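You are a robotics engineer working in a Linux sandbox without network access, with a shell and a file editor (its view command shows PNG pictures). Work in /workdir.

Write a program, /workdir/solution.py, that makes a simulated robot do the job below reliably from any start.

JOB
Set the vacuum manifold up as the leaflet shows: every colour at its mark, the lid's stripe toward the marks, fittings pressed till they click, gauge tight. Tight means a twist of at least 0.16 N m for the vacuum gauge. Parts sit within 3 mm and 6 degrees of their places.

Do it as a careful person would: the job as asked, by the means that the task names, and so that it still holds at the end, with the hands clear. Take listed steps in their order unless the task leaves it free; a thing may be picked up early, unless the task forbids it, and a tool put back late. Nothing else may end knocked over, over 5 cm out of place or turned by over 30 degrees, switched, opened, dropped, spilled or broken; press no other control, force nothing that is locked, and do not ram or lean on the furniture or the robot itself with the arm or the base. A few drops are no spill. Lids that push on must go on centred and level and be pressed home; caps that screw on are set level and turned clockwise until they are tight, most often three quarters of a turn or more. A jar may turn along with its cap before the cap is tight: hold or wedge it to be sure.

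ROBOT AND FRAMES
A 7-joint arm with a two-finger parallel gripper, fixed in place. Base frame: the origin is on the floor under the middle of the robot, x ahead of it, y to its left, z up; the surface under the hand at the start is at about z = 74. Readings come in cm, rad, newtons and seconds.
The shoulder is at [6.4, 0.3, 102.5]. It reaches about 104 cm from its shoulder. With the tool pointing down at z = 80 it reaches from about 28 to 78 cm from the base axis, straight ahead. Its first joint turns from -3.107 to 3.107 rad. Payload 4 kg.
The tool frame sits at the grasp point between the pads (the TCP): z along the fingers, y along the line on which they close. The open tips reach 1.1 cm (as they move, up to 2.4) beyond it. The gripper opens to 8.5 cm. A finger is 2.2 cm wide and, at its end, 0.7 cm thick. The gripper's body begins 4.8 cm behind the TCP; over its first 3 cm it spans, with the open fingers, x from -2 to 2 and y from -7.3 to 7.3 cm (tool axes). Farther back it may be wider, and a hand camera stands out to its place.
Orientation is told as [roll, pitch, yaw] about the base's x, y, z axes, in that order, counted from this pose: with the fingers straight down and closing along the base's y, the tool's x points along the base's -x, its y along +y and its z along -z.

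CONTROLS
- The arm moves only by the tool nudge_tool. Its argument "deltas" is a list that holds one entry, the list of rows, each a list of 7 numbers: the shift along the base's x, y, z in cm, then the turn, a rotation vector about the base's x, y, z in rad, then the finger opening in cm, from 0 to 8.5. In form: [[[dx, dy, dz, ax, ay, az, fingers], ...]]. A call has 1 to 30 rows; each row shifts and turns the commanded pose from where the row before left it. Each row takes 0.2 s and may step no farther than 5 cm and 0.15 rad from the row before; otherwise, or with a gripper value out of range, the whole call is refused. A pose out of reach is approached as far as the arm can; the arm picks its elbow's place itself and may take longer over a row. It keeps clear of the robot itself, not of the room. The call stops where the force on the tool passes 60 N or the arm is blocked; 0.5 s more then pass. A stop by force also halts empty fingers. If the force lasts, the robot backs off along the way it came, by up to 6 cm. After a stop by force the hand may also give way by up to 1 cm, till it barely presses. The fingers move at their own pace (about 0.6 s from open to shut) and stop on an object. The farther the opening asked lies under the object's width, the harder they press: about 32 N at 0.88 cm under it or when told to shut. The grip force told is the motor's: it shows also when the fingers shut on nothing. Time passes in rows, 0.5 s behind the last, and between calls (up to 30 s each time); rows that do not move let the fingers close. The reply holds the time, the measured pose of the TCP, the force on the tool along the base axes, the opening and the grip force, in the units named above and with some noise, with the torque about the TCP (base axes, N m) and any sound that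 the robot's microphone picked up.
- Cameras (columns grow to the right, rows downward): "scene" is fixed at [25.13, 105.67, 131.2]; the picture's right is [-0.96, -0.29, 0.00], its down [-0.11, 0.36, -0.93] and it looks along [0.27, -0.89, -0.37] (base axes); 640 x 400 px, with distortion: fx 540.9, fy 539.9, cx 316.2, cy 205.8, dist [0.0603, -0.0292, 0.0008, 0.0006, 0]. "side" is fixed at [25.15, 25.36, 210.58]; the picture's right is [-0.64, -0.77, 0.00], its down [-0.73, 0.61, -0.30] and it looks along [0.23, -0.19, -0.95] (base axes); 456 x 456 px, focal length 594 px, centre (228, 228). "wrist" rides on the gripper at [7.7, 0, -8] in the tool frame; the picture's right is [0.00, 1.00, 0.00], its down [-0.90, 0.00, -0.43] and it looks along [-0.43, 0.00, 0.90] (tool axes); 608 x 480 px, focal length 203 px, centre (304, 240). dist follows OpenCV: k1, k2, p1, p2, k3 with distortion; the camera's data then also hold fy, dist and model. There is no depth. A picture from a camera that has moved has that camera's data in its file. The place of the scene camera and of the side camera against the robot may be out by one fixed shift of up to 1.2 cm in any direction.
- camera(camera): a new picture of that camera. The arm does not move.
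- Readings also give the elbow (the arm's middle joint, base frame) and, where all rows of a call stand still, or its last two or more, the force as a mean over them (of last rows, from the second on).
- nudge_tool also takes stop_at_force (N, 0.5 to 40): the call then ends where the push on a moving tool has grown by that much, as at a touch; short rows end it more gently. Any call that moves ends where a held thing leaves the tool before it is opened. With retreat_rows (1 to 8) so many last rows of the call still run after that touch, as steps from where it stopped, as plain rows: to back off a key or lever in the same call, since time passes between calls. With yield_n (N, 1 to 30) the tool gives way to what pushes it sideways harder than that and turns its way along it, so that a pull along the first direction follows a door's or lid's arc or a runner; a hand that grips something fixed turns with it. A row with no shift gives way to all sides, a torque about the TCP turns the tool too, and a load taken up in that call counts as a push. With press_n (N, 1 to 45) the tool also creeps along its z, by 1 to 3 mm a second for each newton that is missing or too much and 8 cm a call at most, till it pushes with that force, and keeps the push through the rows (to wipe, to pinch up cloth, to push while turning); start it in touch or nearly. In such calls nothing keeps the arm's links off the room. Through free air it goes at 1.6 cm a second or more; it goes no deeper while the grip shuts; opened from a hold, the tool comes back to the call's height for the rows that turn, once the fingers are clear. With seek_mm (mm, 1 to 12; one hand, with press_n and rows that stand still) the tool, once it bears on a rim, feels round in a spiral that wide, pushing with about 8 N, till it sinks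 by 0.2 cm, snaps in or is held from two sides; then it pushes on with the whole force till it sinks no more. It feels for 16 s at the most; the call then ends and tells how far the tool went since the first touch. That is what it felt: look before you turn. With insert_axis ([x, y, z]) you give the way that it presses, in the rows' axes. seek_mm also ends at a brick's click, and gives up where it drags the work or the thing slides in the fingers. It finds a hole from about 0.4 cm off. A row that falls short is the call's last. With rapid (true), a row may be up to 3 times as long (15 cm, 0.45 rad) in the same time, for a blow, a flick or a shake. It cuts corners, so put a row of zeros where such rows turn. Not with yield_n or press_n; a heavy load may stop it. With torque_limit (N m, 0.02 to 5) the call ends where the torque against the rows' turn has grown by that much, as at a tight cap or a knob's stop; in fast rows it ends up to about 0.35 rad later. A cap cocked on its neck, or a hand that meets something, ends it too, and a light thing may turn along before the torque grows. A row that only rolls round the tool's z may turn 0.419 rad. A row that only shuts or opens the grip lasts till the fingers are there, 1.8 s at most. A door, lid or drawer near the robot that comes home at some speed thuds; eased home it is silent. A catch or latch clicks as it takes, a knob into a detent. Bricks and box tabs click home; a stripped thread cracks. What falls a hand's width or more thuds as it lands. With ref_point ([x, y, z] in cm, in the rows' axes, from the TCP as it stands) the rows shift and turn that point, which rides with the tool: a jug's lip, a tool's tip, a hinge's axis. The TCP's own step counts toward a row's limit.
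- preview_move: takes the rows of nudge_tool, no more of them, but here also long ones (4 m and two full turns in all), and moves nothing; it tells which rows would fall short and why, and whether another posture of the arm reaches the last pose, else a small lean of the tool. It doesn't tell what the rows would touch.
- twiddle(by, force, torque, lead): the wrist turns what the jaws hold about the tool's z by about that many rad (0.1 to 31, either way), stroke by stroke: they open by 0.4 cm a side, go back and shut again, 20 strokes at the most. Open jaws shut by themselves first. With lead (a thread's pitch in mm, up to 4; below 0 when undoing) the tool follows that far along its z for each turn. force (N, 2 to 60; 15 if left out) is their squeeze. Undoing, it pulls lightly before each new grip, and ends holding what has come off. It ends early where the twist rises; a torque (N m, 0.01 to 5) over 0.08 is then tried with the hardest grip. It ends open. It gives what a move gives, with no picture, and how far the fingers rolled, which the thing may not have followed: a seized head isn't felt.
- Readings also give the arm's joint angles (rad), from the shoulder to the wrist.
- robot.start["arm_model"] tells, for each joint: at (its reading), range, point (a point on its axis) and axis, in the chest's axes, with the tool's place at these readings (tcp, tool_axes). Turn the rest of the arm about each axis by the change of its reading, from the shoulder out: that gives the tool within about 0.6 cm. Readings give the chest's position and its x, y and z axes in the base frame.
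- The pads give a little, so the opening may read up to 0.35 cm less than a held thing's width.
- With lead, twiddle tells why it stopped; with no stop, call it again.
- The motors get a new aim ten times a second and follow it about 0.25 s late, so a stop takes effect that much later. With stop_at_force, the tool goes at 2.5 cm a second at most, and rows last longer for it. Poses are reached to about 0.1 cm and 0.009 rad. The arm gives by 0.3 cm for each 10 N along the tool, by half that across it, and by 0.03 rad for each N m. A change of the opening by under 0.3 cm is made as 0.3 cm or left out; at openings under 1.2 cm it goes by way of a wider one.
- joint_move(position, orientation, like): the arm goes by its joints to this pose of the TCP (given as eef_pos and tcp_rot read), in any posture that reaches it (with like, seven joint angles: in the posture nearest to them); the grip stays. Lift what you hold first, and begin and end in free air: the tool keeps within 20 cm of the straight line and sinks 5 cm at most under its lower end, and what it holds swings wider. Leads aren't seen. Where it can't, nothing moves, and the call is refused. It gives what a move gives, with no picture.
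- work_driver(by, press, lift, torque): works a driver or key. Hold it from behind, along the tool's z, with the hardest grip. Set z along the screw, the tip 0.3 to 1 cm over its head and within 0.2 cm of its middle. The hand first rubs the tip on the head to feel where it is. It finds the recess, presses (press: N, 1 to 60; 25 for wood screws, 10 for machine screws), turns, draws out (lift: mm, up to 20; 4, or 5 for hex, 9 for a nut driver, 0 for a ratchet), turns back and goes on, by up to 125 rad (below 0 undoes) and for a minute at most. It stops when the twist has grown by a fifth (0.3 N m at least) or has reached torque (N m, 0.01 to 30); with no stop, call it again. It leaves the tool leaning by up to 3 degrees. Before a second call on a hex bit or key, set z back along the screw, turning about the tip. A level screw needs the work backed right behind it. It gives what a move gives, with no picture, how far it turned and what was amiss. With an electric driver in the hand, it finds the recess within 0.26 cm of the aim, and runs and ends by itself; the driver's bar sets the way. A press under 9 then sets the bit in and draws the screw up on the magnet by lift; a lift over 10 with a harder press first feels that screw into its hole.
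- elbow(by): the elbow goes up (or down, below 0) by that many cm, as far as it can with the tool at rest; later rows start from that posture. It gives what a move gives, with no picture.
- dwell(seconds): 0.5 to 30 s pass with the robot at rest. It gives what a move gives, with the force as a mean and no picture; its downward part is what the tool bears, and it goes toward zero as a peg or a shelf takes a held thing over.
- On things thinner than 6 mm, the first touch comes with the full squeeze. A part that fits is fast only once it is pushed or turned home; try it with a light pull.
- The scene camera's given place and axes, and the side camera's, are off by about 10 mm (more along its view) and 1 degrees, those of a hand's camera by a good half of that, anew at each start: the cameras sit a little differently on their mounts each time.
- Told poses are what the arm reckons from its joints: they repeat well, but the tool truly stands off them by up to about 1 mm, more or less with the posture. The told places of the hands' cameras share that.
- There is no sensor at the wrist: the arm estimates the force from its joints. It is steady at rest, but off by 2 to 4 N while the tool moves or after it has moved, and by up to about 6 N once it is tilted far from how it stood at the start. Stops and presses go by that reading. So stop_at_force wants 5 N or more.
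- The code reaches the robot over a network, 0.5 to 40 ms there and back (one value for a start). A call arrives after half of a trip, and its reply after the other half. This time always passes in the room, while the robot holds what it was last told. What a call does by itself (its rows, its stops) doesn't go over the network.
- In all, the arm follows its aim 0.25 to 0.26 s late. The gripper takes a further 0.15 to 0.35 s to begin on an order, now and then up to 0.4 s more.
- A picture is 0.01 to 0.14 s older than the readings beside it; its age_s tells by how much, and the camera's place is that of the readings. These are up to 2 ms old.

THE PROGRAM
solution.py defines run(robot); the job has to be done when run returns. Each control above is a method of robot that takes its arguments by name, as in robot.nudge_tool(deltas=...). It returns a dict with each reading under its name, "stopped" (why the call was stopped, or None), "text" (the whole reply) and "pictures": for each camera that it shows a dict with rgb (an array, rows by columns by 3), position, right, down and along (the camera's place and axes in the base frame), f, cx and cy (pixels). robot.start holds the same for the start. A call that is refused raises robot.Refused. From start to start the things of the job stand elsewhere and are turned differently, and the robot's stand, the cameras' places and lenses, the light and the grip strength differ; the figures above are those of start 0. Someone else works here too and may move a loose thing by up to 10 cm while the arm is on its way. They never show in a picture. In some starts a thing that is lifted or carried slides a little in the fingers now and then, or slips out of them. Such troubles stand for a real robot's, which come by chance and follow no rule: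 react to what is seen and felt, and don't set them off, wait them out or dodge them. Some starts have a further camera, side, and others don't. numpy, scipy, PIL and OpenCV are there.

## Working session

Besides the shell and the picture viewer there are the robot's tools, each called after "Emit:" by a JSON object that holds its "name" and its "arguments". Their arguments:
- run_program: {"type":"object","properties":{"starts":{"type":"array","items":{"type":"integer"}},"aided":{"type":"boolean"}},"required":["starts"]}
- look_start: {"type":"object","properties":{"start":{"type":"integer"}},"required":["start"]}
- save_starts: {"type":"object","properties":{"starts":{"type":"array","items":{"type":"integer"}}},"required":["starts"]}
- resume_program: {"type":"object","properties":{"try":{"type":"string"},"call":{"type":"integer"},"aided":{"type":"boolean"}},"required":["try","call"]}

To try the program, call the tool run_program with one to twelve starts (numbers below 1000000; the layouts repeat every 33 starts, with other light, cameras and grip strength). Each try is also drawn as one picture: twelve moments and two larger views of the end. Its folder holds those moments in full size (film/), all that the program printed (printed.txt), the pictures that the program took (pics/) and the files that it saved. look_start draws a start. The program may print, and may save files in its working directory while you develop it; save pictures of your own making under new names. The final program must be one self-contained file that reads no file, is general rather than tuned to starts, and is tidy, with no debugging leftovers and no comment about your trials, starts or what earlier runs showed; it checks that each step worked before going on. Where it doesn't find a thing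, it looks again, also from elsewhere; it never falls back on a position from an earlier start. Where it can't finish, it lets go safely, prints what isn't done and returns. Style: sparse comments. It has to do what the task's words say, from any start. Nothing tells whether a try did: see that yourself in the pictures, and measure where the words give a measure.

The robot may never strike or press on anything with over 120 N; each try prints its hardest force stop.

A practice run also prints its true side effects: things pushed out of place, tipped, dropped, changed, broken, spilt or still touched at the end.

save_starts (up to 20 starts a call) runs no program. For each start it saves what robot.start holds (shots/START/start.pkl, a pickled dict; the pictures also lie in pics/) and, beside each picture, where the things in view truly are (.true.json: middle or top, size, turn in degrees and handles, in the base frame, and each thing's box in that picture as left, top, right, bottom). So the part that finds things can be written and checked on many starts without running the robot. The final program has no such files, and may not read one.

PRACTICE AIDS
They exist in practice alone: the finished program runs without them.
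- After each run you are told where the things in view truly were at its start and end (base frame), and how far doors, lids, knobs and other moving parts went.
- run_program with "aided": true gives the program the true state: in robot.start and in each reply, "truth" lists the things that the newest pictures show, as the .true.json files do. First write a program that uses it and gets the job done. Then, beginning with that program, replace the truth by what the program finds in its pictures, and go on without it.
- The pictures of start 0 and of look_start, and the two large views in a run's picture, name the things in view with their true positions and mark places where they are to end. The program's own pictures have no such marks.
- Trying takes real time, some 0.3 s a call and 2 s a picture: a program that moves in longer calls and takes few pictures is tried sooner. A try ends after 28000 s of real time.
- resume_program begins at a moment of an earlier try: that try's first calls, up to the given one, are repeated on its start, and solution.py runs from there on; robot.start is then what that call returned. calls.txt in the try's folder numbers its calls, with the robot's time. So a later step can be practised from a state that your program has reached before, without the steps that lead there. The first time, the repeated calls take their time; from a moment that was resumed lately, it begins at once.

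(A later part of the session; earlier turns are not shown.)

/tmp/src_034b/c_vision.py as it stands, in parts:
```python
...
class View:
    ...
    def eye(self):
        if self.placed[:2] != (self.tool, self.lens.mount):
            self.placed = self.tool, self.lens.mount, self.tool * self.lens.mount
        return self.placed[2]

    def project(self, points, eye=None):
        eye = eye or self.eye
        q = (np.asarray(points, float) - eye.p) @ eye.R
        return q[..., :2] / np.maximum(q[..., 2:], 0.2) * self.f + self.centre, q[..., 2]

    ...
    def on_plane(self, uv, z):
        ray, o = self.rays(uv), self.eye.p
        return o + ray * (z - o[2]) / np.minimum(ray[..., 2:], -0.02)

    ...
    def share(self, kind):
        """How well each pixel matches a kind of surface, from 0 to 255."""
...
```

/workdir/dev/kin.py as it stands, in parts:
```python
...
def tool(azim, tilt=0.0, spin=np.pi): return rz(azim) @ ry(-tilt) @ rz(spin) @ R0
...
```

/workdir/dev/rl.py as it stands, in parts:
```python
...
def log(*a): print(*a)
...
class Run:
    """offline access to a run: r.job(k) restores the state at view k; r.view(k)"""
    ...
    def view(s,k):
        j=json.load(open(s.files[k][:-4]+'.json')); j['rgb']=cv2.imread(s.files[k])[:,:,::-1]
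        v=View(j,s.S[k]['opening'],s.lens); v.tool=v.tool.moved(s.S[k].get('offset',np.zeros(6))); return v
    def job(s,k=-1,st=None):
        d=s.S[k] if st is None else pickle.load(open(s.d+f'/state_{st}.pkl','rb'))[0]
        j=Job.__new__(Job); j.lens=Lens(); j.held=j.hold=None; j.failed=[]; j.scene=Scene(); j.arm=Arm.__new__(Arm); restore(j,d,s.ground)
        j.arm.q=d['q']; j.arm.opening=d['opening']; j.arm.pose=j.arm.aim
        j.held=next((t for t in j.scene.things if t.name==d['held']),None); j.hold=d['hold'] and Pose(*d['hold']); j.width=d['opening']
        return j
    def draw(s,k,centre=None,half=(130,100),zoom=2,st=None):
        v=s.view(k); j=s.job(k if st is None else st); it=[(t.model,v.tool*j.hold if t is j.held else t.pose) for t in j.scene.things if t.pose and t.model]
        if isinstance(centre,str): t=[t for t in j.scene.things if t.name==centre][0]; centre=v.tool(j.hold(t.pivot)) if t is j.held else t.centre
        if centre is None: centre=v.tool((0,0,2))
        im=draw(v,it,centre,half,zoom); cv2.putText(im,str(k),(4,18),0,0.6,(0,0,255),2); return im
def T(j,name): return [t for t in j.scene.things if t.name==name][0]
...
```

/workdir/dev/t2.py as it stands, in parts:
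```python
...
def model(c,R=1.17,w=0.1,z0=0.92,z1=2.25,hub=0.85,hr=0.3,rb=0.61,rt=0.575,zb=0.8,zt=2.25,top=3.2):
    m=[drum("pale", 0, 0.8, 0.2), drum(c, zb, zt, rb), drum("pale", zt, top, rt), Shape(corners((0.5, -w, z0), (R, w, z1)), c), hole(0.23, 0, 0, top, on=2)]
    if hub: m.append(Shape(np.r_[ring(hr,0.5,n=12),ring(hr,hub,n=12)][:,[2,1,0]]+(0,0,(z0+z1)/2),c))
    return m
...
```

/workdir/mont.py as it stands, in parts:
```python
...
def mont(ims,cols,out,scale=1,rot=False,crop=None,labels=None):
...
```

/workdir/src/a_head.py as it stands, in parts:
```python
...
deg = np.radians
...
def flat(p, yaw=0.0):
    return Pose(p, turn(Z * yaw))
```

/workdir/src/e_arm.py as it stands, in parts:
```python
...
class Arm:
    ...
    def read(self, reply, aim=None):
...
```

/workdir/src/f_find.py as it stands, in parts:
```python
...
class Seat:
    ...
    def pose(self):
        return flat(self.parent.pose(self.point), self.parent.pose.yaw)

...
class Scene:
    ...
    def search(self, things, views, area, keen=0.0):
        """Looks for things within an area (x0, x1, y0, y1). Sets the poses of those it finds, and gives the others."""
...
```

```bash
cd /workdir; sed -n '/^ 3[5-7][0-9] /p' runs/035_start37/log.txt | cut -c1-170; sed -n '/^ \(49[0-9]\|50[0-9]\|51[0-2]\) /p' runs/035_start37/log.txt | cut -c1-170; grep -E "^(36[89]|37[0-6]|50[2-9]) " runs/035_start37/replies.txt | cut -c1-420
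```

```text
 352   638 red stopcock trouble 0.4
 355   643   look 85
 357   644   look 86
 357   644   refit red stopcock 0.79 315 [ 0.04  0.04 -0.14]
 357   644   at [61.13 16.62 85.51] [0. 0. 1.] yaw -105.9 merit 0.79 seat [61.14 16.57 85.49]
 361   651   look 87
 361   651   last look 0.62 58 aside 0.02, all 0.75 [-0.    0.01 -0.01]
 364   654   at grip [-0.06 -0.02  0.04] [0.6 0.4 0.9] None
 365   654   look 88
 365   654   wing -104.5 (was -105.9) score 0.68 158 [ 0.07  0.06 -4.83]
 368   657   look 89
 368   657   wing -105.0 (was -104.5) score 0.70 156 [-0.17 -0.01 -4.92]
 370   658   shut 1.08 of 1.15 39.6 [1.4 1.4 0.5] None
 370   658   turn -76.2 0.625
 371   661   turn 0.5 0.625
 371   661   turn 0.5 0.625
 372   663   push 15 {} {'stopped': None}
 372   663   pressed 15 [-0.23  0.17 -0.06] tilt [-0.6 -0.4] F [-1.  -0.8 14.8]
 373   665   HEARD snap
 373   665   push 24 {} {'stopped': None, 'heard': 'snap'}
 373   665   pressed 24 [-0.25  0.27 -0.24] tilt [-1.1 -0.6] F [-1.3 -1.  24.1]
 374   667   push 3 {} {'stopped': None}
 374   667   eased [-0.22  0.19 -0.23] tilt [-0.7 -0.4] F [5.1 0.  3.8]
 378   672 MARK red stopcock True real 944
 378   672 plug trouble 0.2
 490   828   look 107
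 492   830   look 108
 492   830   refit green stopcock 0.53 334 [-0.01  0.02 -0.04]
 492   830   at [61.06 10.12 85.54] [-0. -0.  1.] yaw -0.0 merit 0.53 seat [61.03 10.09 85.49]
 496   837   look 109
 496   837   last look 0.60 57 aside 0.04, all 0.59 [-0.   -0.01 -0.  ]
 499   840   at grip [-0.04 -0.02  0.06] [0.7 0.  1.5] None
 500   840   look 110
 500   840   wing 12.4 (was 10.5) score 0.46 159 [ 0.01  0.01 -4.88]
 502   842   shut 1.08 of 1.15 40.2 [ 0.6 -0.3  1. ] None
 502   842   turn 166.8 0.0
 504   847   look 111
 504   847   wing 178.1 (was 179.2) score 0.57 83 [ 0.05  0.04 -5.01]
 504   847   turn 0.8 0.0
 505   848   turn 0.4 0.0
 506   850   push 15 {} {'stopped': None}
 506   850   pressed 15 [-0.01  0.35 -0.06] tilt [-1.3 -0.4] F [-1.7 -0.6 15.9]
 507   852   HEARD snap
 507   852   push 24 {} {'stopped': None, 'heard': 'snap'}
 507   852   pressed 24 [ 0.01  0.33 -0.28] tilt [-1.  -0.4] F [-3.4  0.  23.9]
 508   854   push 3 {} {'stopped': None}
 508   854   eased [ 0.03  0.27 -0.27] tilt [-1.  -0.3] F [4.8 1.4 3.7]
 512   858 MARK green stopcock True real 1183
 512   858 blue stopcock trouble 0.2
368 camera {'camera': 'wrist'} 0 taken
369 nudge_tool {} 1 clock: 657.4 | eef_pos: [61.1, 16.69, 90.48] | tcp_rot: [0.002, 0.002, 1.922] | force: [1.3, 0.6, -0.8] | torque: [-0.08, 0.25, -0.27] | opening: 2.23 | gripper_force: 0.0 | joint angles: [0.143, 0.77, -0.298, 1.206, 0.225, 1.199, -1.663] | elbow: [34.91, 3.6, 132.8] | joints allow a turn about the tool's z of: [2.094, -5.236] | chest position: [0.01, -0.02, 102.47] | chest axes: [[1.0, 0.0, 0.0],
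370 nudge_tool {} 1 clock: 658.5 | eef_pos: [61.09, 16.66, 90.57] | tcp_rot: [0.001, 0.004, 1.923] | force: [1.4, 1.4, 0.5] | mean force: [1.3, 1.15, 0.05] | torque: [-0.21, 0.26, -0.12] | opening: 1.08 | gripper_force: 39.6 | joint angles: [0.143, 0.77, -0.3, 1.206, 0.225, 1.199, -1.663] | elbow: [34.91, 3.6, 132.8] | joints allow a turn about the tool's z of: [2.094, -5.236] | chest position: [0.01, -0.02, 102.47] 
371 nudge_tool {} 12 clock: 661.4 | eef_pos: [61.12, 16.64, 90.61] | tcp_rot: [0.002, -0.003, 0.584] | force: [2.6, -0.3, -0.7] | torque: [-0.04, -0.08, 0.01] | opening: 1.08 | gripper_force: 40.1 | joint angles: [0.307, 0.74, 0.033, 1.22, -0.028, 1.178, -2.827] | elbow: [33.2, 8.11, 133.49] | joints allow a turn about the tool's z of: [0.698, -6.283] | chest position: [0.01, -0.02, 102.47] | chest axes: [[1.0, 0.0, 
372 nudge_tool {'press_n': 15.0, 'insert_axis': [0, 0, -1]} 7 clock: 663.3 | eef_pos: [61.24, 16.74, 90.51] | tcp_rot: [0.0, -0.009, 0.586] | force: [-1.0, -0.8, 14.8] | mean force: [-1.01, -0.97, 12.91] | torque: [-0.12, -0.03, -0.13] | opening: 1.08 | gripper_force: 39.5 | joint angles: [0.307, 0.742, 0.035, 1.223, -0.03, 1.169, -2.826] | elbow: [33.31, 8.11, 133.51] | joints allow a turn about the tool's z of: [0.
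373 nudge_tool {'press_n': 24.0, 'insert_axis': [0, 0, -1]} 7 clock: 665.2 | eef_pos: [61.3, 16.75, 90.33] | tcp_rot: [-0.002, -0.017, 0.585] | force: [-1.3, -1.0, 24.1] | mean force: [-1.24, -1.23, 22.76] | torque: [-0.03, 0.15, -0.11] | opening: 1.04 | gripper_force: 39.8 | joint angles: [0.309, 0.74, 0.037, 1.232, -0.031, 1.154, -2.826] | elbow: [33.2, 8.11, 133.5] | joints allow a turn about the tool's z of: [0.6
374 nudge_tool {'press_n': 3.0, 'insert_axis': [0, 0, -1]} 8 clock: 667.3 | eef_pos: [61.25, 16.73, 90.34] | tcp_rot: [0.0, -0.01, 0.585] | force: [5.1, 0.0, 3.8] | mean force: [4.72, 0.46, 4.26] | torque: [-0.05, 0.02, -0.03] | opening: 1.04 | gripper_force: 40.2 | joint angles: [0.311, 0.74, 0.04, 1.23, -0.031, 1.161, -2.826] | elbow: [33.21, 8.22, 133.48] | joints allow a turn about the tool's z of: [0.698, -6.283
375 nudge_tool {} 1 clock: 668.9 | eef_pos: [61.25, 16.73, 90.34] | tcp_rot: [0.0, -0.012, 0.581] | force: [-0.3, 1.0, 0.7] | mean force: [-0.04, 0.64, 0.88] | torque: [-0.19, 0.09, -0.05] | opening: 2.56 | gripper_force: 0.1 | joint angles: [0.311, 0.74, 0.04, 1.23, -0.033, 1.159, -2.827] | elbow: [33.21, 8.22, 133.48] | joints allow a turn about the tool's z of: [0.698, -6.283] | chest position: [0.01, -0.02, 102.4
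376 nudge_tool {} 2 clock: 669.8 | eef_pos: [61.25, 16.72, 90.33] | tcp_rot: [0.0, -0.012, 0.581] | force: [-0.3, 0.9, 1.0] | mean force: [-0.36, 0.94, 0.86] | torque: [-0.18, 0.09, -0.05] | opening: 2.56 | gripper_force: 0.1 | joint angles: [0.311, 0.74, 0.04, 1.23, -0.033, 1.159, -2.827] | elbow: [33.21, 8.22, 133.48] | joints allow a turn about the tool's z of: [0.698, -6.283] | chest position: [0.01, -0.02, 102.4
502 nudge_tool {} 1 clock: 842.0 | eef_pos: [61.03, 10.08, 90.48] | tcp_rot: [0.002, 0.002, 3.137] | force: [0.6, -0.3, 1.0] | mean force: [0.55, -0.31, 0.92] | torque: [0.11, 0.06, -0.04] | opening: 1.08 | gripper_force: 40.2 | joint angles: [0.503, 0.757, 0.614, 1.309, -0.435, 1.208, 0.127] | elbow: [31.89, 13.5, 132.81] | joints allow a turn about the tool's z of: [3.491, -3.84] | chest position: [-0.0, 0.01, 102.
503 nudge_tool {} 21 clock: 846.7 | eef_pos: [61.08, 10.07, 90.51] | tcp_rot: [0.009, -0.006, -0.236] | force: [0.8, 1.2, -1.6] | torque: [-0.17, 0.18, -0.12] | opening: 1.08 | gripper_force: 39.8 | joint angles: [0.119, 0.707, -0.106, 1.299, 0.07, 1.131, 2.679] | elbow: [33.1, 2.7, 134.5] | joints allow a turn about the tool's z of: [6.283, -0.873] | chest position: [-0.0, 0.01, 102.49] | chest axes: [[1.0, 0.0, 0.0
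504 camera {'camera': 'wrist'} 0 taken
505 nudge_tool {} 3 clock: 847.8 | eef_pos: [61.08, 10.07, 90.5] | tcp_rot: [0.009, -0.005, -0.229] | force: [0.8, 1.3, -1.8] | torque: [-0.09, 0.16, -0.08] | opening: 1.08 | gripper_force: 39.8 | joint angles: [0.117, 0.707, -0.108, 1.297, 0.072, 1.131, 2.686] | elbow: [33.2, 2.68, 134.49] | joints allow a turn about the tool's z of: [6.283, -0.873] | chest position: [-0.0, 0.01, 102.49] | chest axes: [[1.0, 0.0, 0.
506 nudge_tool {'press_n': 15.0, 'insert_axis': [0, 0, -1]} 7 clock: 849.7 | eef_pos: [61.26, 10.06, 90.42] | tcp_rot: [0.011, -0.018, -0.229] | force: [-1.7, -0.6, 15.9] | mean force: [-1.36, -0.21, 12.65] | torque: [-0.02, 0.17, -0.01] | opening: 1.04 | gripper_force: 40.1 | joint angles: [0.117, 0.705, -0.108, 1.306, 0.075, 1.115, 2.683] | elbow: [33.09, 2.6, 134.61] | joints allow a turn about the tool's z of: [6
507 nudge_tool {'press_n': 24.0, 'insert_axis': [0, 0, -1]} 7 clock: 851.6 | eef_pos: [61.26, 10.04, 90.2] | tcp_rot: [0.01, -0.014, -0.222] | force: [-3.4, 0.0, 23.9] | mean force: [-3.22, -0.05, 22.51] | torque: [-0.24, 0.26, -0.18] | opening: 1.04 | gripper_force: 39.5 | joint angles: [0.113, 0.71, -0.112, 1.304, 0.077, 1.115, 2.688] | elbow: [33.3, 2.59, 134.39] | joints allow a turn about the tool's z of: [6.283
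508 nudge_tool {'press_n': 3.0, 'insert_axis': [0, 0, -1]} 8 clock: 853.7 | eef_pos: [61.21, 10.03, 90.21] | tcp_rot: [0.009, -0.014, -0.222] | force: [4.8, 1.4, 3.7] | mean force: [4.46, 1.34, 3.97] | torque: [-0.12, -0.01, -0.18] | opening: 1.04 | gripper_force: 39.8 | joint angles: [0.113, 0.709, -0.115, 1.306, 0.08, 1.115, 2.686] | elbow: [33.18, 2.51, 134.5] | joints allow a turn about the tool's z of: [6.283, -
509 nudge_tool {} 1 clock: 855.3 | eef_pos: [61.2, 10.04, 90.21] | tcp_rot: [0.009, -0.016, -0.223] | force: [0.7, 0.9, -0.9] | mean force: [0.76, 1.14, -0.81] | torque: [-0.14, 0.11, -0.08] | opening: 2.56 | gripper_force: 0.1 | joint angles: [0.113, 0.707, -0.113, 1.309, 0.08, 1.114, 2.683] | elbow: [33.19, 2.6, 134.49] | joints allow a turn about the tool's z of: [6.283, -0.873] | chest position: [-0.0, 0.01, 102.
```

```bash
cd /workdir/dev; cat > w1.py <<'E'
from rl import *
import re
ims=[]
for a in sys.argv[1:]:
    run,call=a.split(':'); r=Run(run); L=open(r.d+'/log.txt').read().split('\n')
    i=[k for k,l in enumerate(L) if l.split()[:1]==[call] and ' wing ' in l][0]; k=int(L[i-1].split()[-1]); name=[re.search(r'(\w+ stopcock) trouble',l) for l in L[:i]]; name=[n for n in name if n][-1].group(1)
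    v=r.view(k); j=r.job(k); t=T(j,name); yaw=deg(float(L[i].split()[3])); off=np.array([float(x) for x in L[i].split('[')[1].strip(']').split()])
    p=flat(v.tool.p+off,yaw)
    ims+=[draw(v,[],p((0.4,0,1.8)),(30,28),6),draw(v,[(t.model,p)],p((0.4,0,1.8)),(30,28),6)]
mont(ims,4,'../v/a.png')
E
python3 w1.py 035_start45:934 035_start45:930 035_start58:367 035_start58:363 035_start37:504 035_start37:500 035_start42:650 035_start42:646
```

```text
(no output)
```

View /workdir/v/a.png

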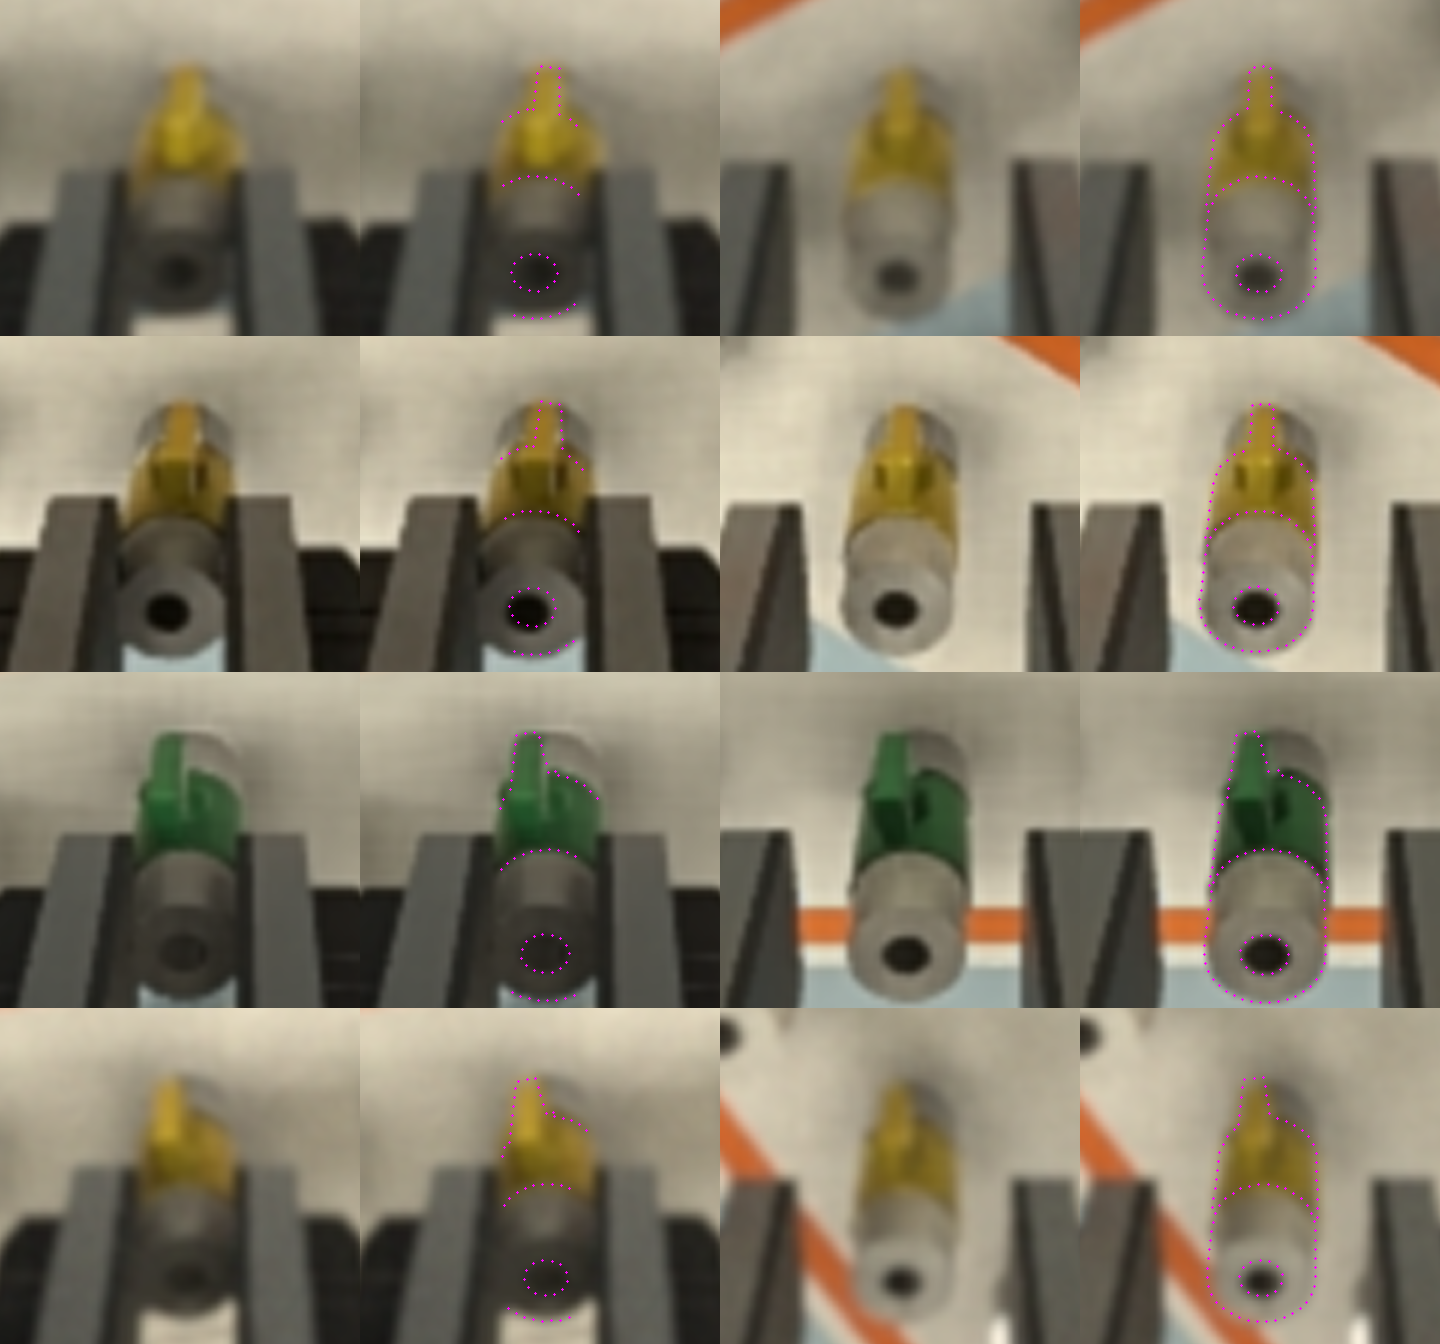

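```bash
cd /workdir/dev; python3 w1.py 035_start45:404 035_start45:407 035_start45:720 035_start45:862 035_start45:955 035_start45:637 035_start42:727 035_start58:427; sed -n '/^ \(39[0-9]\|40[0-4]\) /p' ../runs/035_start45/log.txt | cut -c1-150; grep calib ../runs/035_*/log.txt
```

```text
 391   741 blue stopcock trouble 0.4
 394   746   look 93
 396   747   look 94
 396   747   refit blue stopcock 0.43 291 [-0.13 -0.03  0.06]
 396   747   at [ 59.62 -11.72  85.64] [0. 0. 1.] yaw 7.9 merit 0.43 seat [ 59.81 -11.76  85.49]
 400   751   look 95
 400   751   last look 0.31 56 aside 0.05, all 0.40 [-0.01 -0.02 -0.01]
 403   755   at grip [0.07 0.05 0.03] [ 1.6 -1.1 -0.7] None
 404   755   look 96
 404   755   wing 165.1 (was 7.9) score 0.28 136 [-0.03 -0.09 -4.94]
../runs/035_start37/log.txt:  13    25 calibrated 5 mad 0.14 [61.17  8.38 73.97] [ 7.35  0.53 -7.63]
../runs/035_start37/log.txt:  25    51 calibrated 6 mad 0.16 [61.18  8.39 73.99] [ 7.3   0.51 -7.61]
../runs/035_start42/log.txt:  13    25 calibrated 5 mad 0.22 [62.17  2.91 73.95] [ 7.97  0.57 -8.65]
../runs/035_start42/log.txt:  25    56 calibrated 6 mad 0.24 [62.17  2.9  73.94] [ 7.95  0.5  -8.7 ]
../runs/035_start45/log.txt:  13    21 calibrated 5 mad 0.21 [60.64 -6.84 74.  ] [ 7.52  0.41 -8.35]
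../runs/035_start45/log.txt:  25    52 calibrated 6 mad 0.23 [60.63 -6.89 74.03] [ 7.33  0.2  -8.36]
../runs/035_start48/log.txt:  11    24 calibrated 4 mad 0.17 [ 73.82 -11.88  74.  ] [ 8.28  0.03 -8.42]
../runs/035_start48/log.txt:  23    53 calibrated 5 mad 0.19 [ 73.82 -11.87  74.01] [ 8.2   0.09 -8.41]
../runs/035_start55/log.txt:  13    27 calibrated 5 mad 0.26 [63.73 -2.39 74.07] [ 8.08 -0.26 -8.91]
../runs/035_start55/log.txt:  25    62 calibrated 6 mad 0.30 [63.72 -2.38 74.03] [ 8.19 -0.34 -8.95]
../runs/035_start56/log.txt:  13    25 calibrated 1 mad 0.12 [71.56 -5.73 74.  ] [ 7.41  0.   -7.26]
../runs/035_start56/log.txt:  25    52 calibrated 1 mad 0.12 [71.56 -5.73 74.  ] [ 7.41  0.   -7.27]
../runs/035_start58/log.txt:  13    23 calibrated 5 mad 0.19 [66.65 -1.86 74.18] [ 6.72  0.09 -8.35]
../runs/035_start58/log.txt:  25    56 calibrated 6 mad 0.24 [66.64 -1.82 74.17] [ 6.78  0.17 -8.37]
```

View /workdir/v/a.png

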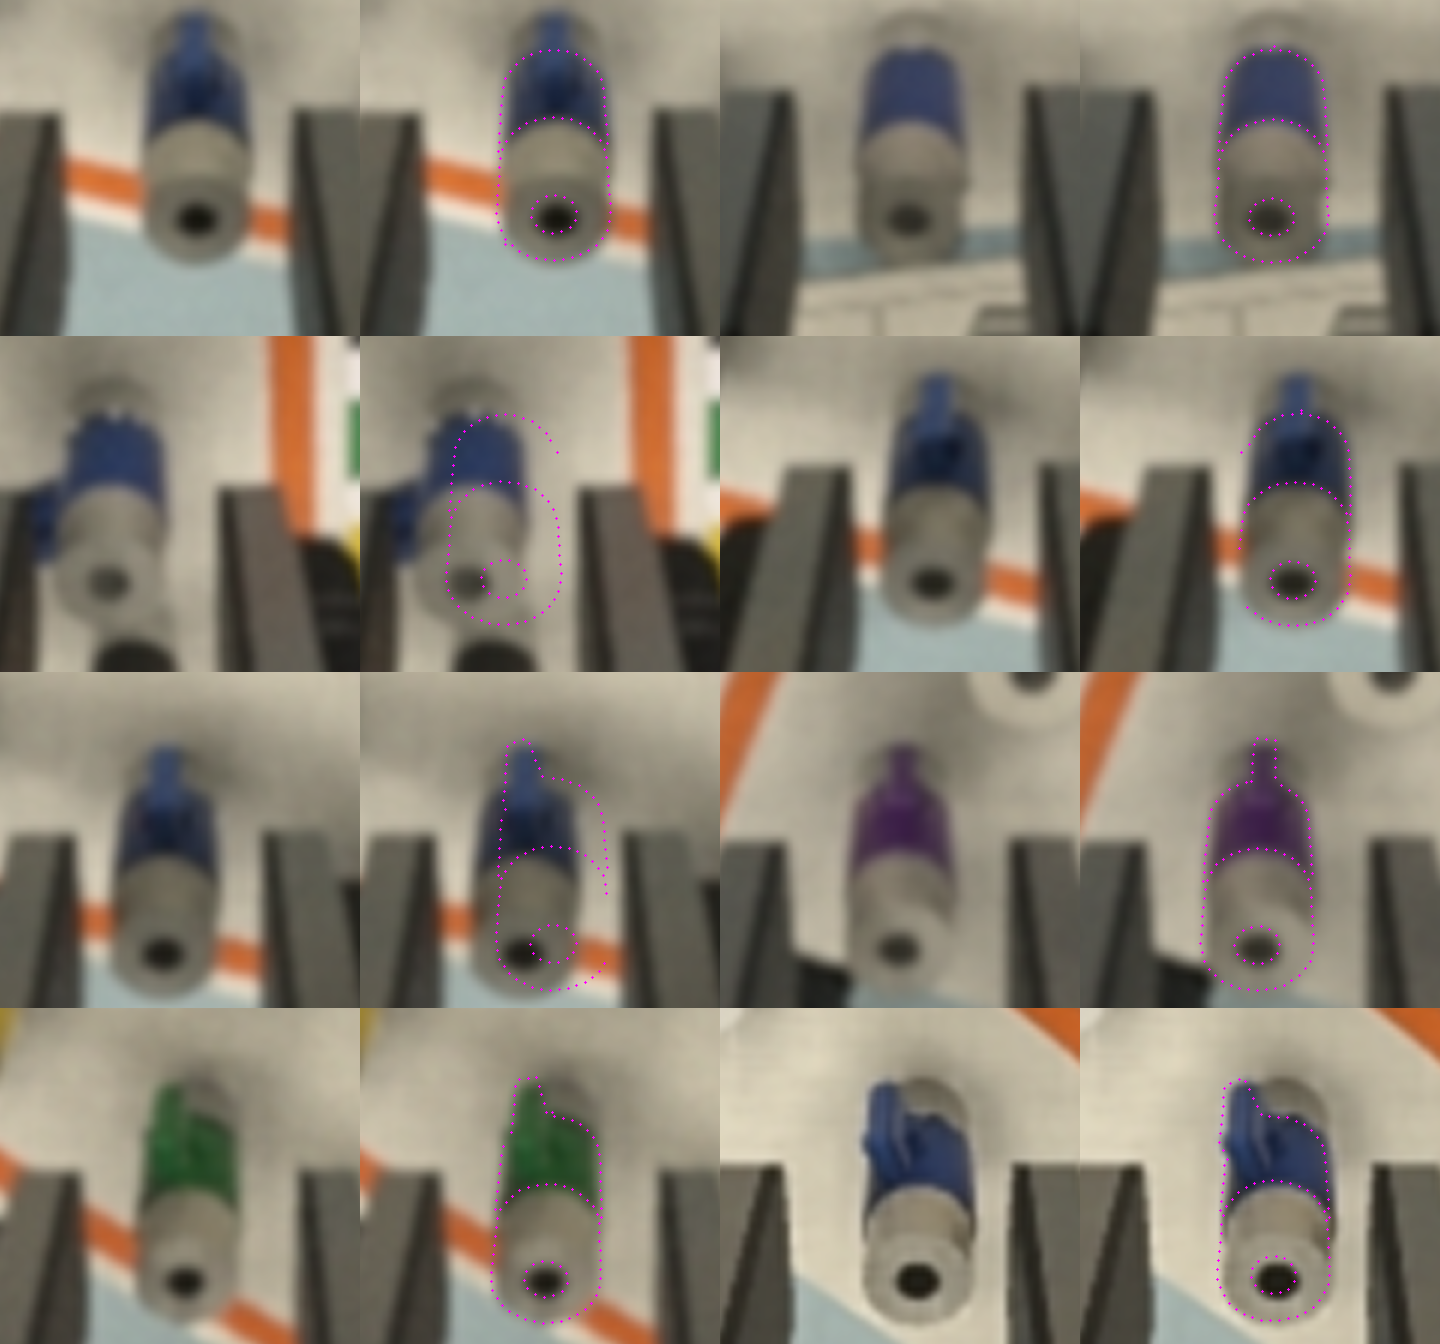

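```bash
cd /workdir/dev; cat t5.py; cat > w2.py <<'E'
from rl import *
import re,time
def match_wing(thing, view, place, sig=3.5, eps=0.05):
    middle = place + thing.pivot
    centre = view.project(middle)[0]
    M = np.c_[4 * np.eye(2), 128 - 4 * centre]
    rgb, free = (cv2.warpAffine(image, M, (256, 256), flags=cv2.INTER_CUBIC) for image in (view.rgb, view.free.astype(np.float32)))
    chroma = (rgb - rgb.mean(2, keepdims=True)) / (rgb.mean(2, keepdims=True) + eps)
    own = cv2.warpAffine(view.share(thing.colour), M, (256, 256))[88:168, 88:168] + 1e-3
    neutral = np.median(chroma, (0, 1))
    tint = np.average(chroma[88:168, 88:168], (0, 1), np.dstack([own] * 3)) - neutral
    tint = (chroma - neutral) @ tint / (tint @ tint), np.linalg.norm(np.cross(chroma - neutral, tint), axis=2) / (tint @ tint)
    image = np.clip(tint[0] - tint[1], 0, 1).astype(np.float32)

    def match(yaw):
        drawing = np.zeros((192, 192), np.float32)
        for k in (1, 3, 2):
            uv = (view.project(flat(place, yaw)(thing.model[k].points))[0] - centre) * 4 + 96
            cv2.fillConvexPoly(drawing, cv2.convexHull(np.int32(np.round(uv * 16))), float(k != 2), shift=4)
        drawing = cv2.GaussianBlur(drawing, (0, 0), sig) * free[32:-32, 32:-32]
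        _, score, _, at = cv2.minMaxLoc(cv2.matchTemplate(image, drawing, cv2.TM_CCOEFF_NORMED))
        return score, yaw, at

    rough = max(map(match, deg(np.arange(0, 360, 10))))[1]
    fine=list(map(match, rough + deg(np.arange(-10, 10.1, 1))))
    score, yaw, at = max(fine)
    s=np.array([f[0] for f in fine]); w=np.exp((s-score)/0.002); yaw=w@[f[1] for f in fine]/w.sum()
    return flat(view.on_plane(centre + (np.array(at) - 32) / 4, middle[2]) - thing.pivot, yaw),score,image
if __name__=='__main__':
  errs=[]; ims=[]
  for run in sorted(os.listdir('../runs')):
    if not any(run.startswith(a) for a in sys.argv[1:]): continue
    r=Run(run); L=open(r.d+'/log.txt').read().split('\n'); name=None
    for i,l in enumerate(L):
        m=re.search(r'(\w+ stopcock) trouble',l); name=m.group(1) if m else name
        if '  wing ' in l:
            k=int(L[i-1].split()[-1]); v=r.view(k)
            if v.opening<1.3: continue
            j=r.job(k); t=T(j,name); t0=time.time()
            p,s,im=match_wing(t,v,np.r_[t.pose.p[:2],t.seat.pose.p[2]]); old=float(l.split()[3])
            tr=[x for x in r.S[k]['truth'] or [] if x['name']==name]; ty=tr[0]['yaw']-90 if tr else np.nan
            w=lambda a:(a+180)%360-180
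            e=w(np.degrees(p.yaw)-ty),w(old-ty); errs.append(e)
            print(run[-7:],l.split()[0],name[:3],'score %.2f new %.1f old %.1f rel %.0f err new %.1f old %.1f'%(s,np.degrees(p.yaw),old,w(np.degrees(p.yaw-v.tool.yaw)),*e),p.p-t.pose.p,'%.1fs'%(time.time()-t0))
  print(np.nanmean(errs,0),np.nanstd(errs,0))
E
python3 w2.py 032 035_start45 035_start42
```

```text
import pickle,re,sys,glob,numpy as np
w=lambda a:(a+180)%360-180
for d in sys.argv[1:]:
    d='/workdir/runs/'+d; S=pickle.load(open(d+'/views.pkl','rb')); k=0; name=None; rows=[]
    tr=lambda k,n:next((t for t in S[k]['truth'] or [] if t['name']==n),None)
    for l in open(d+'/log.txt'):
        m=re.search(r'look (\d+)$',l)
        if m: k=int(m.group(1))
        m=re.search(r'(\w+ stopcock) trouble',l)
        if m: name=m.group(1)
        m=re.search(r'wing (\S+) \(was (\S+)\) score (\S+) (\d+)',l)
        if m:
            t=tr(k,name); R=S[k]['aim'][1]; ty=np.degrees(np.arctan2(R[1,0],R[0,0]))
            print(d[-7:],name[:3],k,'fit',m.group(1),'was',m.group(2),'tool %.0f'%ty,m.group(3),m.group(4),'err',t and round(w(float(m.group(1))-t['yaw']+90),1),end=' ')
        m=re.search(r'  turn (.*)',l)
        if m: print('turn',m.group(1),end=' ')
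        if 'stopcock True' in l:
            T=S[k]['things']['tank'][0][1]; tk=np.degrees(np.arctan2(T[1,0],T[0,0]))
            t=next((tr(j,name) for j in range(k+1,len(S)) if tr(j,name)),None); print('=> %s'%(t and round(w(t['yaw']-tk))))
start12 377 blu score 0.93 new 98.1 old 97.1 rel -2 err new 0.1 old -0.9 [ 0.02 -0.22 -0.28] 0.2s
start12 451 gre score 0.91 new 83.2 old 83.8 rel 0 err new 0.2 old 0.8 [ 0.02 -0.22 -0.3 ] 0.2s
start12 555 red score 0.83 new 24.0 old 25.3 rel -0 err new 1.0 old 2.3 [-0.09 -0.04 -0.32] 0.2s
start12 627 pur score 0.95 new 99.7 old 99.9 rel -4 err new nan old nan [ 0.02 -0.22 -0.32] 0.2s
start12 794 yel score 0.97 new -94.0 old -93.6 rel 1 err new -0.0 old 0.4 [ 0.04  0.21 -0.22] 0.2s
start15 492 red score 0.98 new 86.5 old 87.4 rel 1 err new 0.5 old 1.4 [-0.02  0.02  0.01] 0.2s
start15 547 yel score 0.96 new 68.7 old 66.1 rel 1 err new 0.7 old -1.9 [ 0.01 -0.11  0.1 ] 0.2s
start15 624 pur score 0.96 new 53.4 old 56.4 rel -1 err new nan old nan [0.02 0.06 0.12] 0.2s
start15 762 blu score 0.91 new -18.2 old -14.5 rel -2 err new -1.2 old 2.5 [-0.01 -0.03  0.01] 0.2s
start15 812 gre score 0.96 new 127.9 old 129.1 rel -0 err new -0.1 old 1.1 [ 0.02 -0.19  0.09] 0.2s
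_start2 354 yel score 0.96 new 67.7 old 67.9 rel 2 err new 0.7 old 0.9 [-0.08 -0.13 -0.24] 0.2s
_start2 409 pur score 0.96 new 108.2 old 107.2 rel 1 err new nan old nan [ 0.03 -0.17 -0.2 ] 0.1s
_start2 530 red score 0.89 new 66.7 old 64.7 rel 3 err new 2.7 old 0.7 [-0.04 -0.15 -0.26] 0.2s
_start2 605 gre score 0.93 new 37.5 old 36.5 rel 1 err new 1.5 old 0.5 [-0.15 -0.13 -0.21] 0.2s
_start2 659 blu score 0.94 new 33.2 old 31.5 rel 3 err new 2.2 old 0.5 [-0.11 -0.11 -0.19] 0.2s
start22 413 yel score 0.97 new -104.6 old -104.6 rel 1 err new 0.4 old 0.4 [ 0.01  0.1  -0.02] 0.2s
start22 640 red score 0.85 new 34.4 old 33.3 rel -0 err new 0.4 old -0.7 [-0.05 -0.03 -0.07] 0.2s
start22 714 gre score 0.91 new 96.1 old 95.9 rel -1 err new 0.1 old -0.1 [ 0.01 -0.06 -0.08] 0.2s
start22 808 pur score 0.93 new 24.1 old 28.0 rel -0 err new nan old nan [-0.01 -0.02 -0.05] 0.2s
start22 864 blu score 0.94 new 63.7 old 61.5 rel -2 err new -0.3 old -2.5 [ 0.02 -0.03 -0.12] 0.2s
_start4 361 red score 0.85 new -19.0 old -17.0 rel -1 err new -0.0 old 2.0 [-0.12  0.02 -0.16] 0.2s
_start4 584 pur score 0.95 new -93.0 old -92.8 rel 1 err new nan old nan [-0.01  0.1  -0.14] 0.2s
_start4 663 gre score 0.94 new 48.3 old 46.7 rel 2 err new 1.3 old -0.3 [-0.06 -0.13 -0.18] 0.2s
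_start4 734 blu score 0.96 new 60.9 old 60.2 rel -3 err new -1.1 old -1.8 [-0.04 -0.11 -0.17] 0.2s
_start9 348 blu score 0.93 new 17.1 old 17.0 rel 1 err new 1.1 old 1.0 [-0.23 -0.06 -0.43] 0.2s
_start9 665 yel score 0.94 new 43.7 old 43.5 rel 1 err new 0.7 old 0.5 [-0.21 -0.17 -0.35] 0.2s
_start9 768 red score 0.95 new -67.9 old -67.1 rel 1 err new 0.1 old 0.9 [-0.09  0.33 -0.4 ] 0.2s
_start9 853 pur score 0.96 new 89.8 old 90.4 rel -1 err new nan old nan [-0.04 -0.32 -0.41] 0.2s
_start9 925 gre score 0.95 new 46.9 old 46.2 rel 0 err new 0.9 old 0.2 [-0.21 -0.24 -0.43] 0.2s
start42 356 blu score 0.95 new 107.7 old 106.1 rel -1 err new nan old nan [ 0.03  0.03 -0.07] 0.2s
start42 416 pur score 0.95 new 73.0 old 73.4 rel 1 err new nan old nan [ 0.01 -0.03 -0.08] 0.2s
start42 419 pur score 0.95 new 72.6 old 73.5 rel 7 err new nan old nan [-0.03  0.02 -0.  ] 0.2s
start42 548 red score 0.97 new 124.5 old 123.4 rel 2 err new nan old nan [-0.    0.07 -0.  ] 0.2s
start42 643 yel score 0.93 new 65.1 old 65.3 rel 1 err new nan old nan [ 0.01 -0.17 -0.03] 0.2s
start42 646 yel score 0.93 new 64.1 old 64.5 rel 7 err new nan old nan [-0.06 -0.09 -0.  ] 0.2s
start42 727 gre score 0.94 new 48.3 old 48.9 rel 13 err new nan old nan [ 0.04 -0.1  -0.06] 0.2s
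start45 404 blu score 0.92 new 8.9 old 165.1 rel 1 err new nan old nan [ 0.07 -0.08 -0.14] 0.2s
start45 407 blu score 0.94 new -10.2 old -37.1 rel -176 err new nan old nan [ 0.32 -0.18  0.  ] 0.2s
start45 410 blu score 0.94 new 2.1 old 6.7 rel 39 err new nan old nan [-0.22  0.34 -0.02] 0.2s
start45 540 red score 0.81 new 57.8 old 57.1 rel 1 err new nan old nan [-0.23 -0.13 -0.13] 0.2s
start45 637 pur score 0.94 new 100.9 old 98.6 rel -2 err new nan old nan [ 0.01 -0.2  -0.2 ] 0.2s
start45 640 pur score 0.95 new 101.8 old 102.6 rel 13 err new nan old nan [-0.   -0.04 -0.  ] 0.2s
start45 717 blu score 0.92 new 8.8 old -103.4 rel -1 err new nan old nan [-0.05 -0.06 -0.24] 0.2s
start45 720 blu score 0.94 new 10.4 old 166.8 rel 114 err new nan old nan [ 0.32 -0.06 -0.  ] 0.2s
start45 723 blu score 0.94 new -31.2 old -80.9 rel 162 err new nan old nan [ 0.37 -0.18  0.  ] 0.2s
start45 796 gre score 0.93 new 40.5 old 42.1 rel -1 err new nan old nan [-0.19  0.04 -0.14] 0.2s
start45 799 gre score 0.96 new 40.9 old 41.3 rel 13 err new nan old nan [-0.03  0.01 -0.  ] 0.2s
start45 862 blu score 0.91 new 10.2 old 97.4 rel 2 err new nan old nan [-0.16  0.15 -0.16] 0.2s
start45 865 blu score 0.96 new 4.2 old 1.8 rel -93 err new nan old nan [ 0.12 -0.31 -0.01] 0.2s
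start45 868 blu score 0.93 new 9.3 old -88.1 rel 8 err new nan old nan [-0.04  0.25 -0.01] 0.2s
start45 930 yel score 0.97 new 140.0 old 140.5 rel -0 err new nan old nan [ 0.03 -0.18 -0.21] 0.2s
start45 955 blu score 0.90 new 9.6 old 26.6 rel 2 err new nan old nan [-0.21  0.11 -0.14] 0.2s
[0.5  0.34] [0.88 1.24]
```

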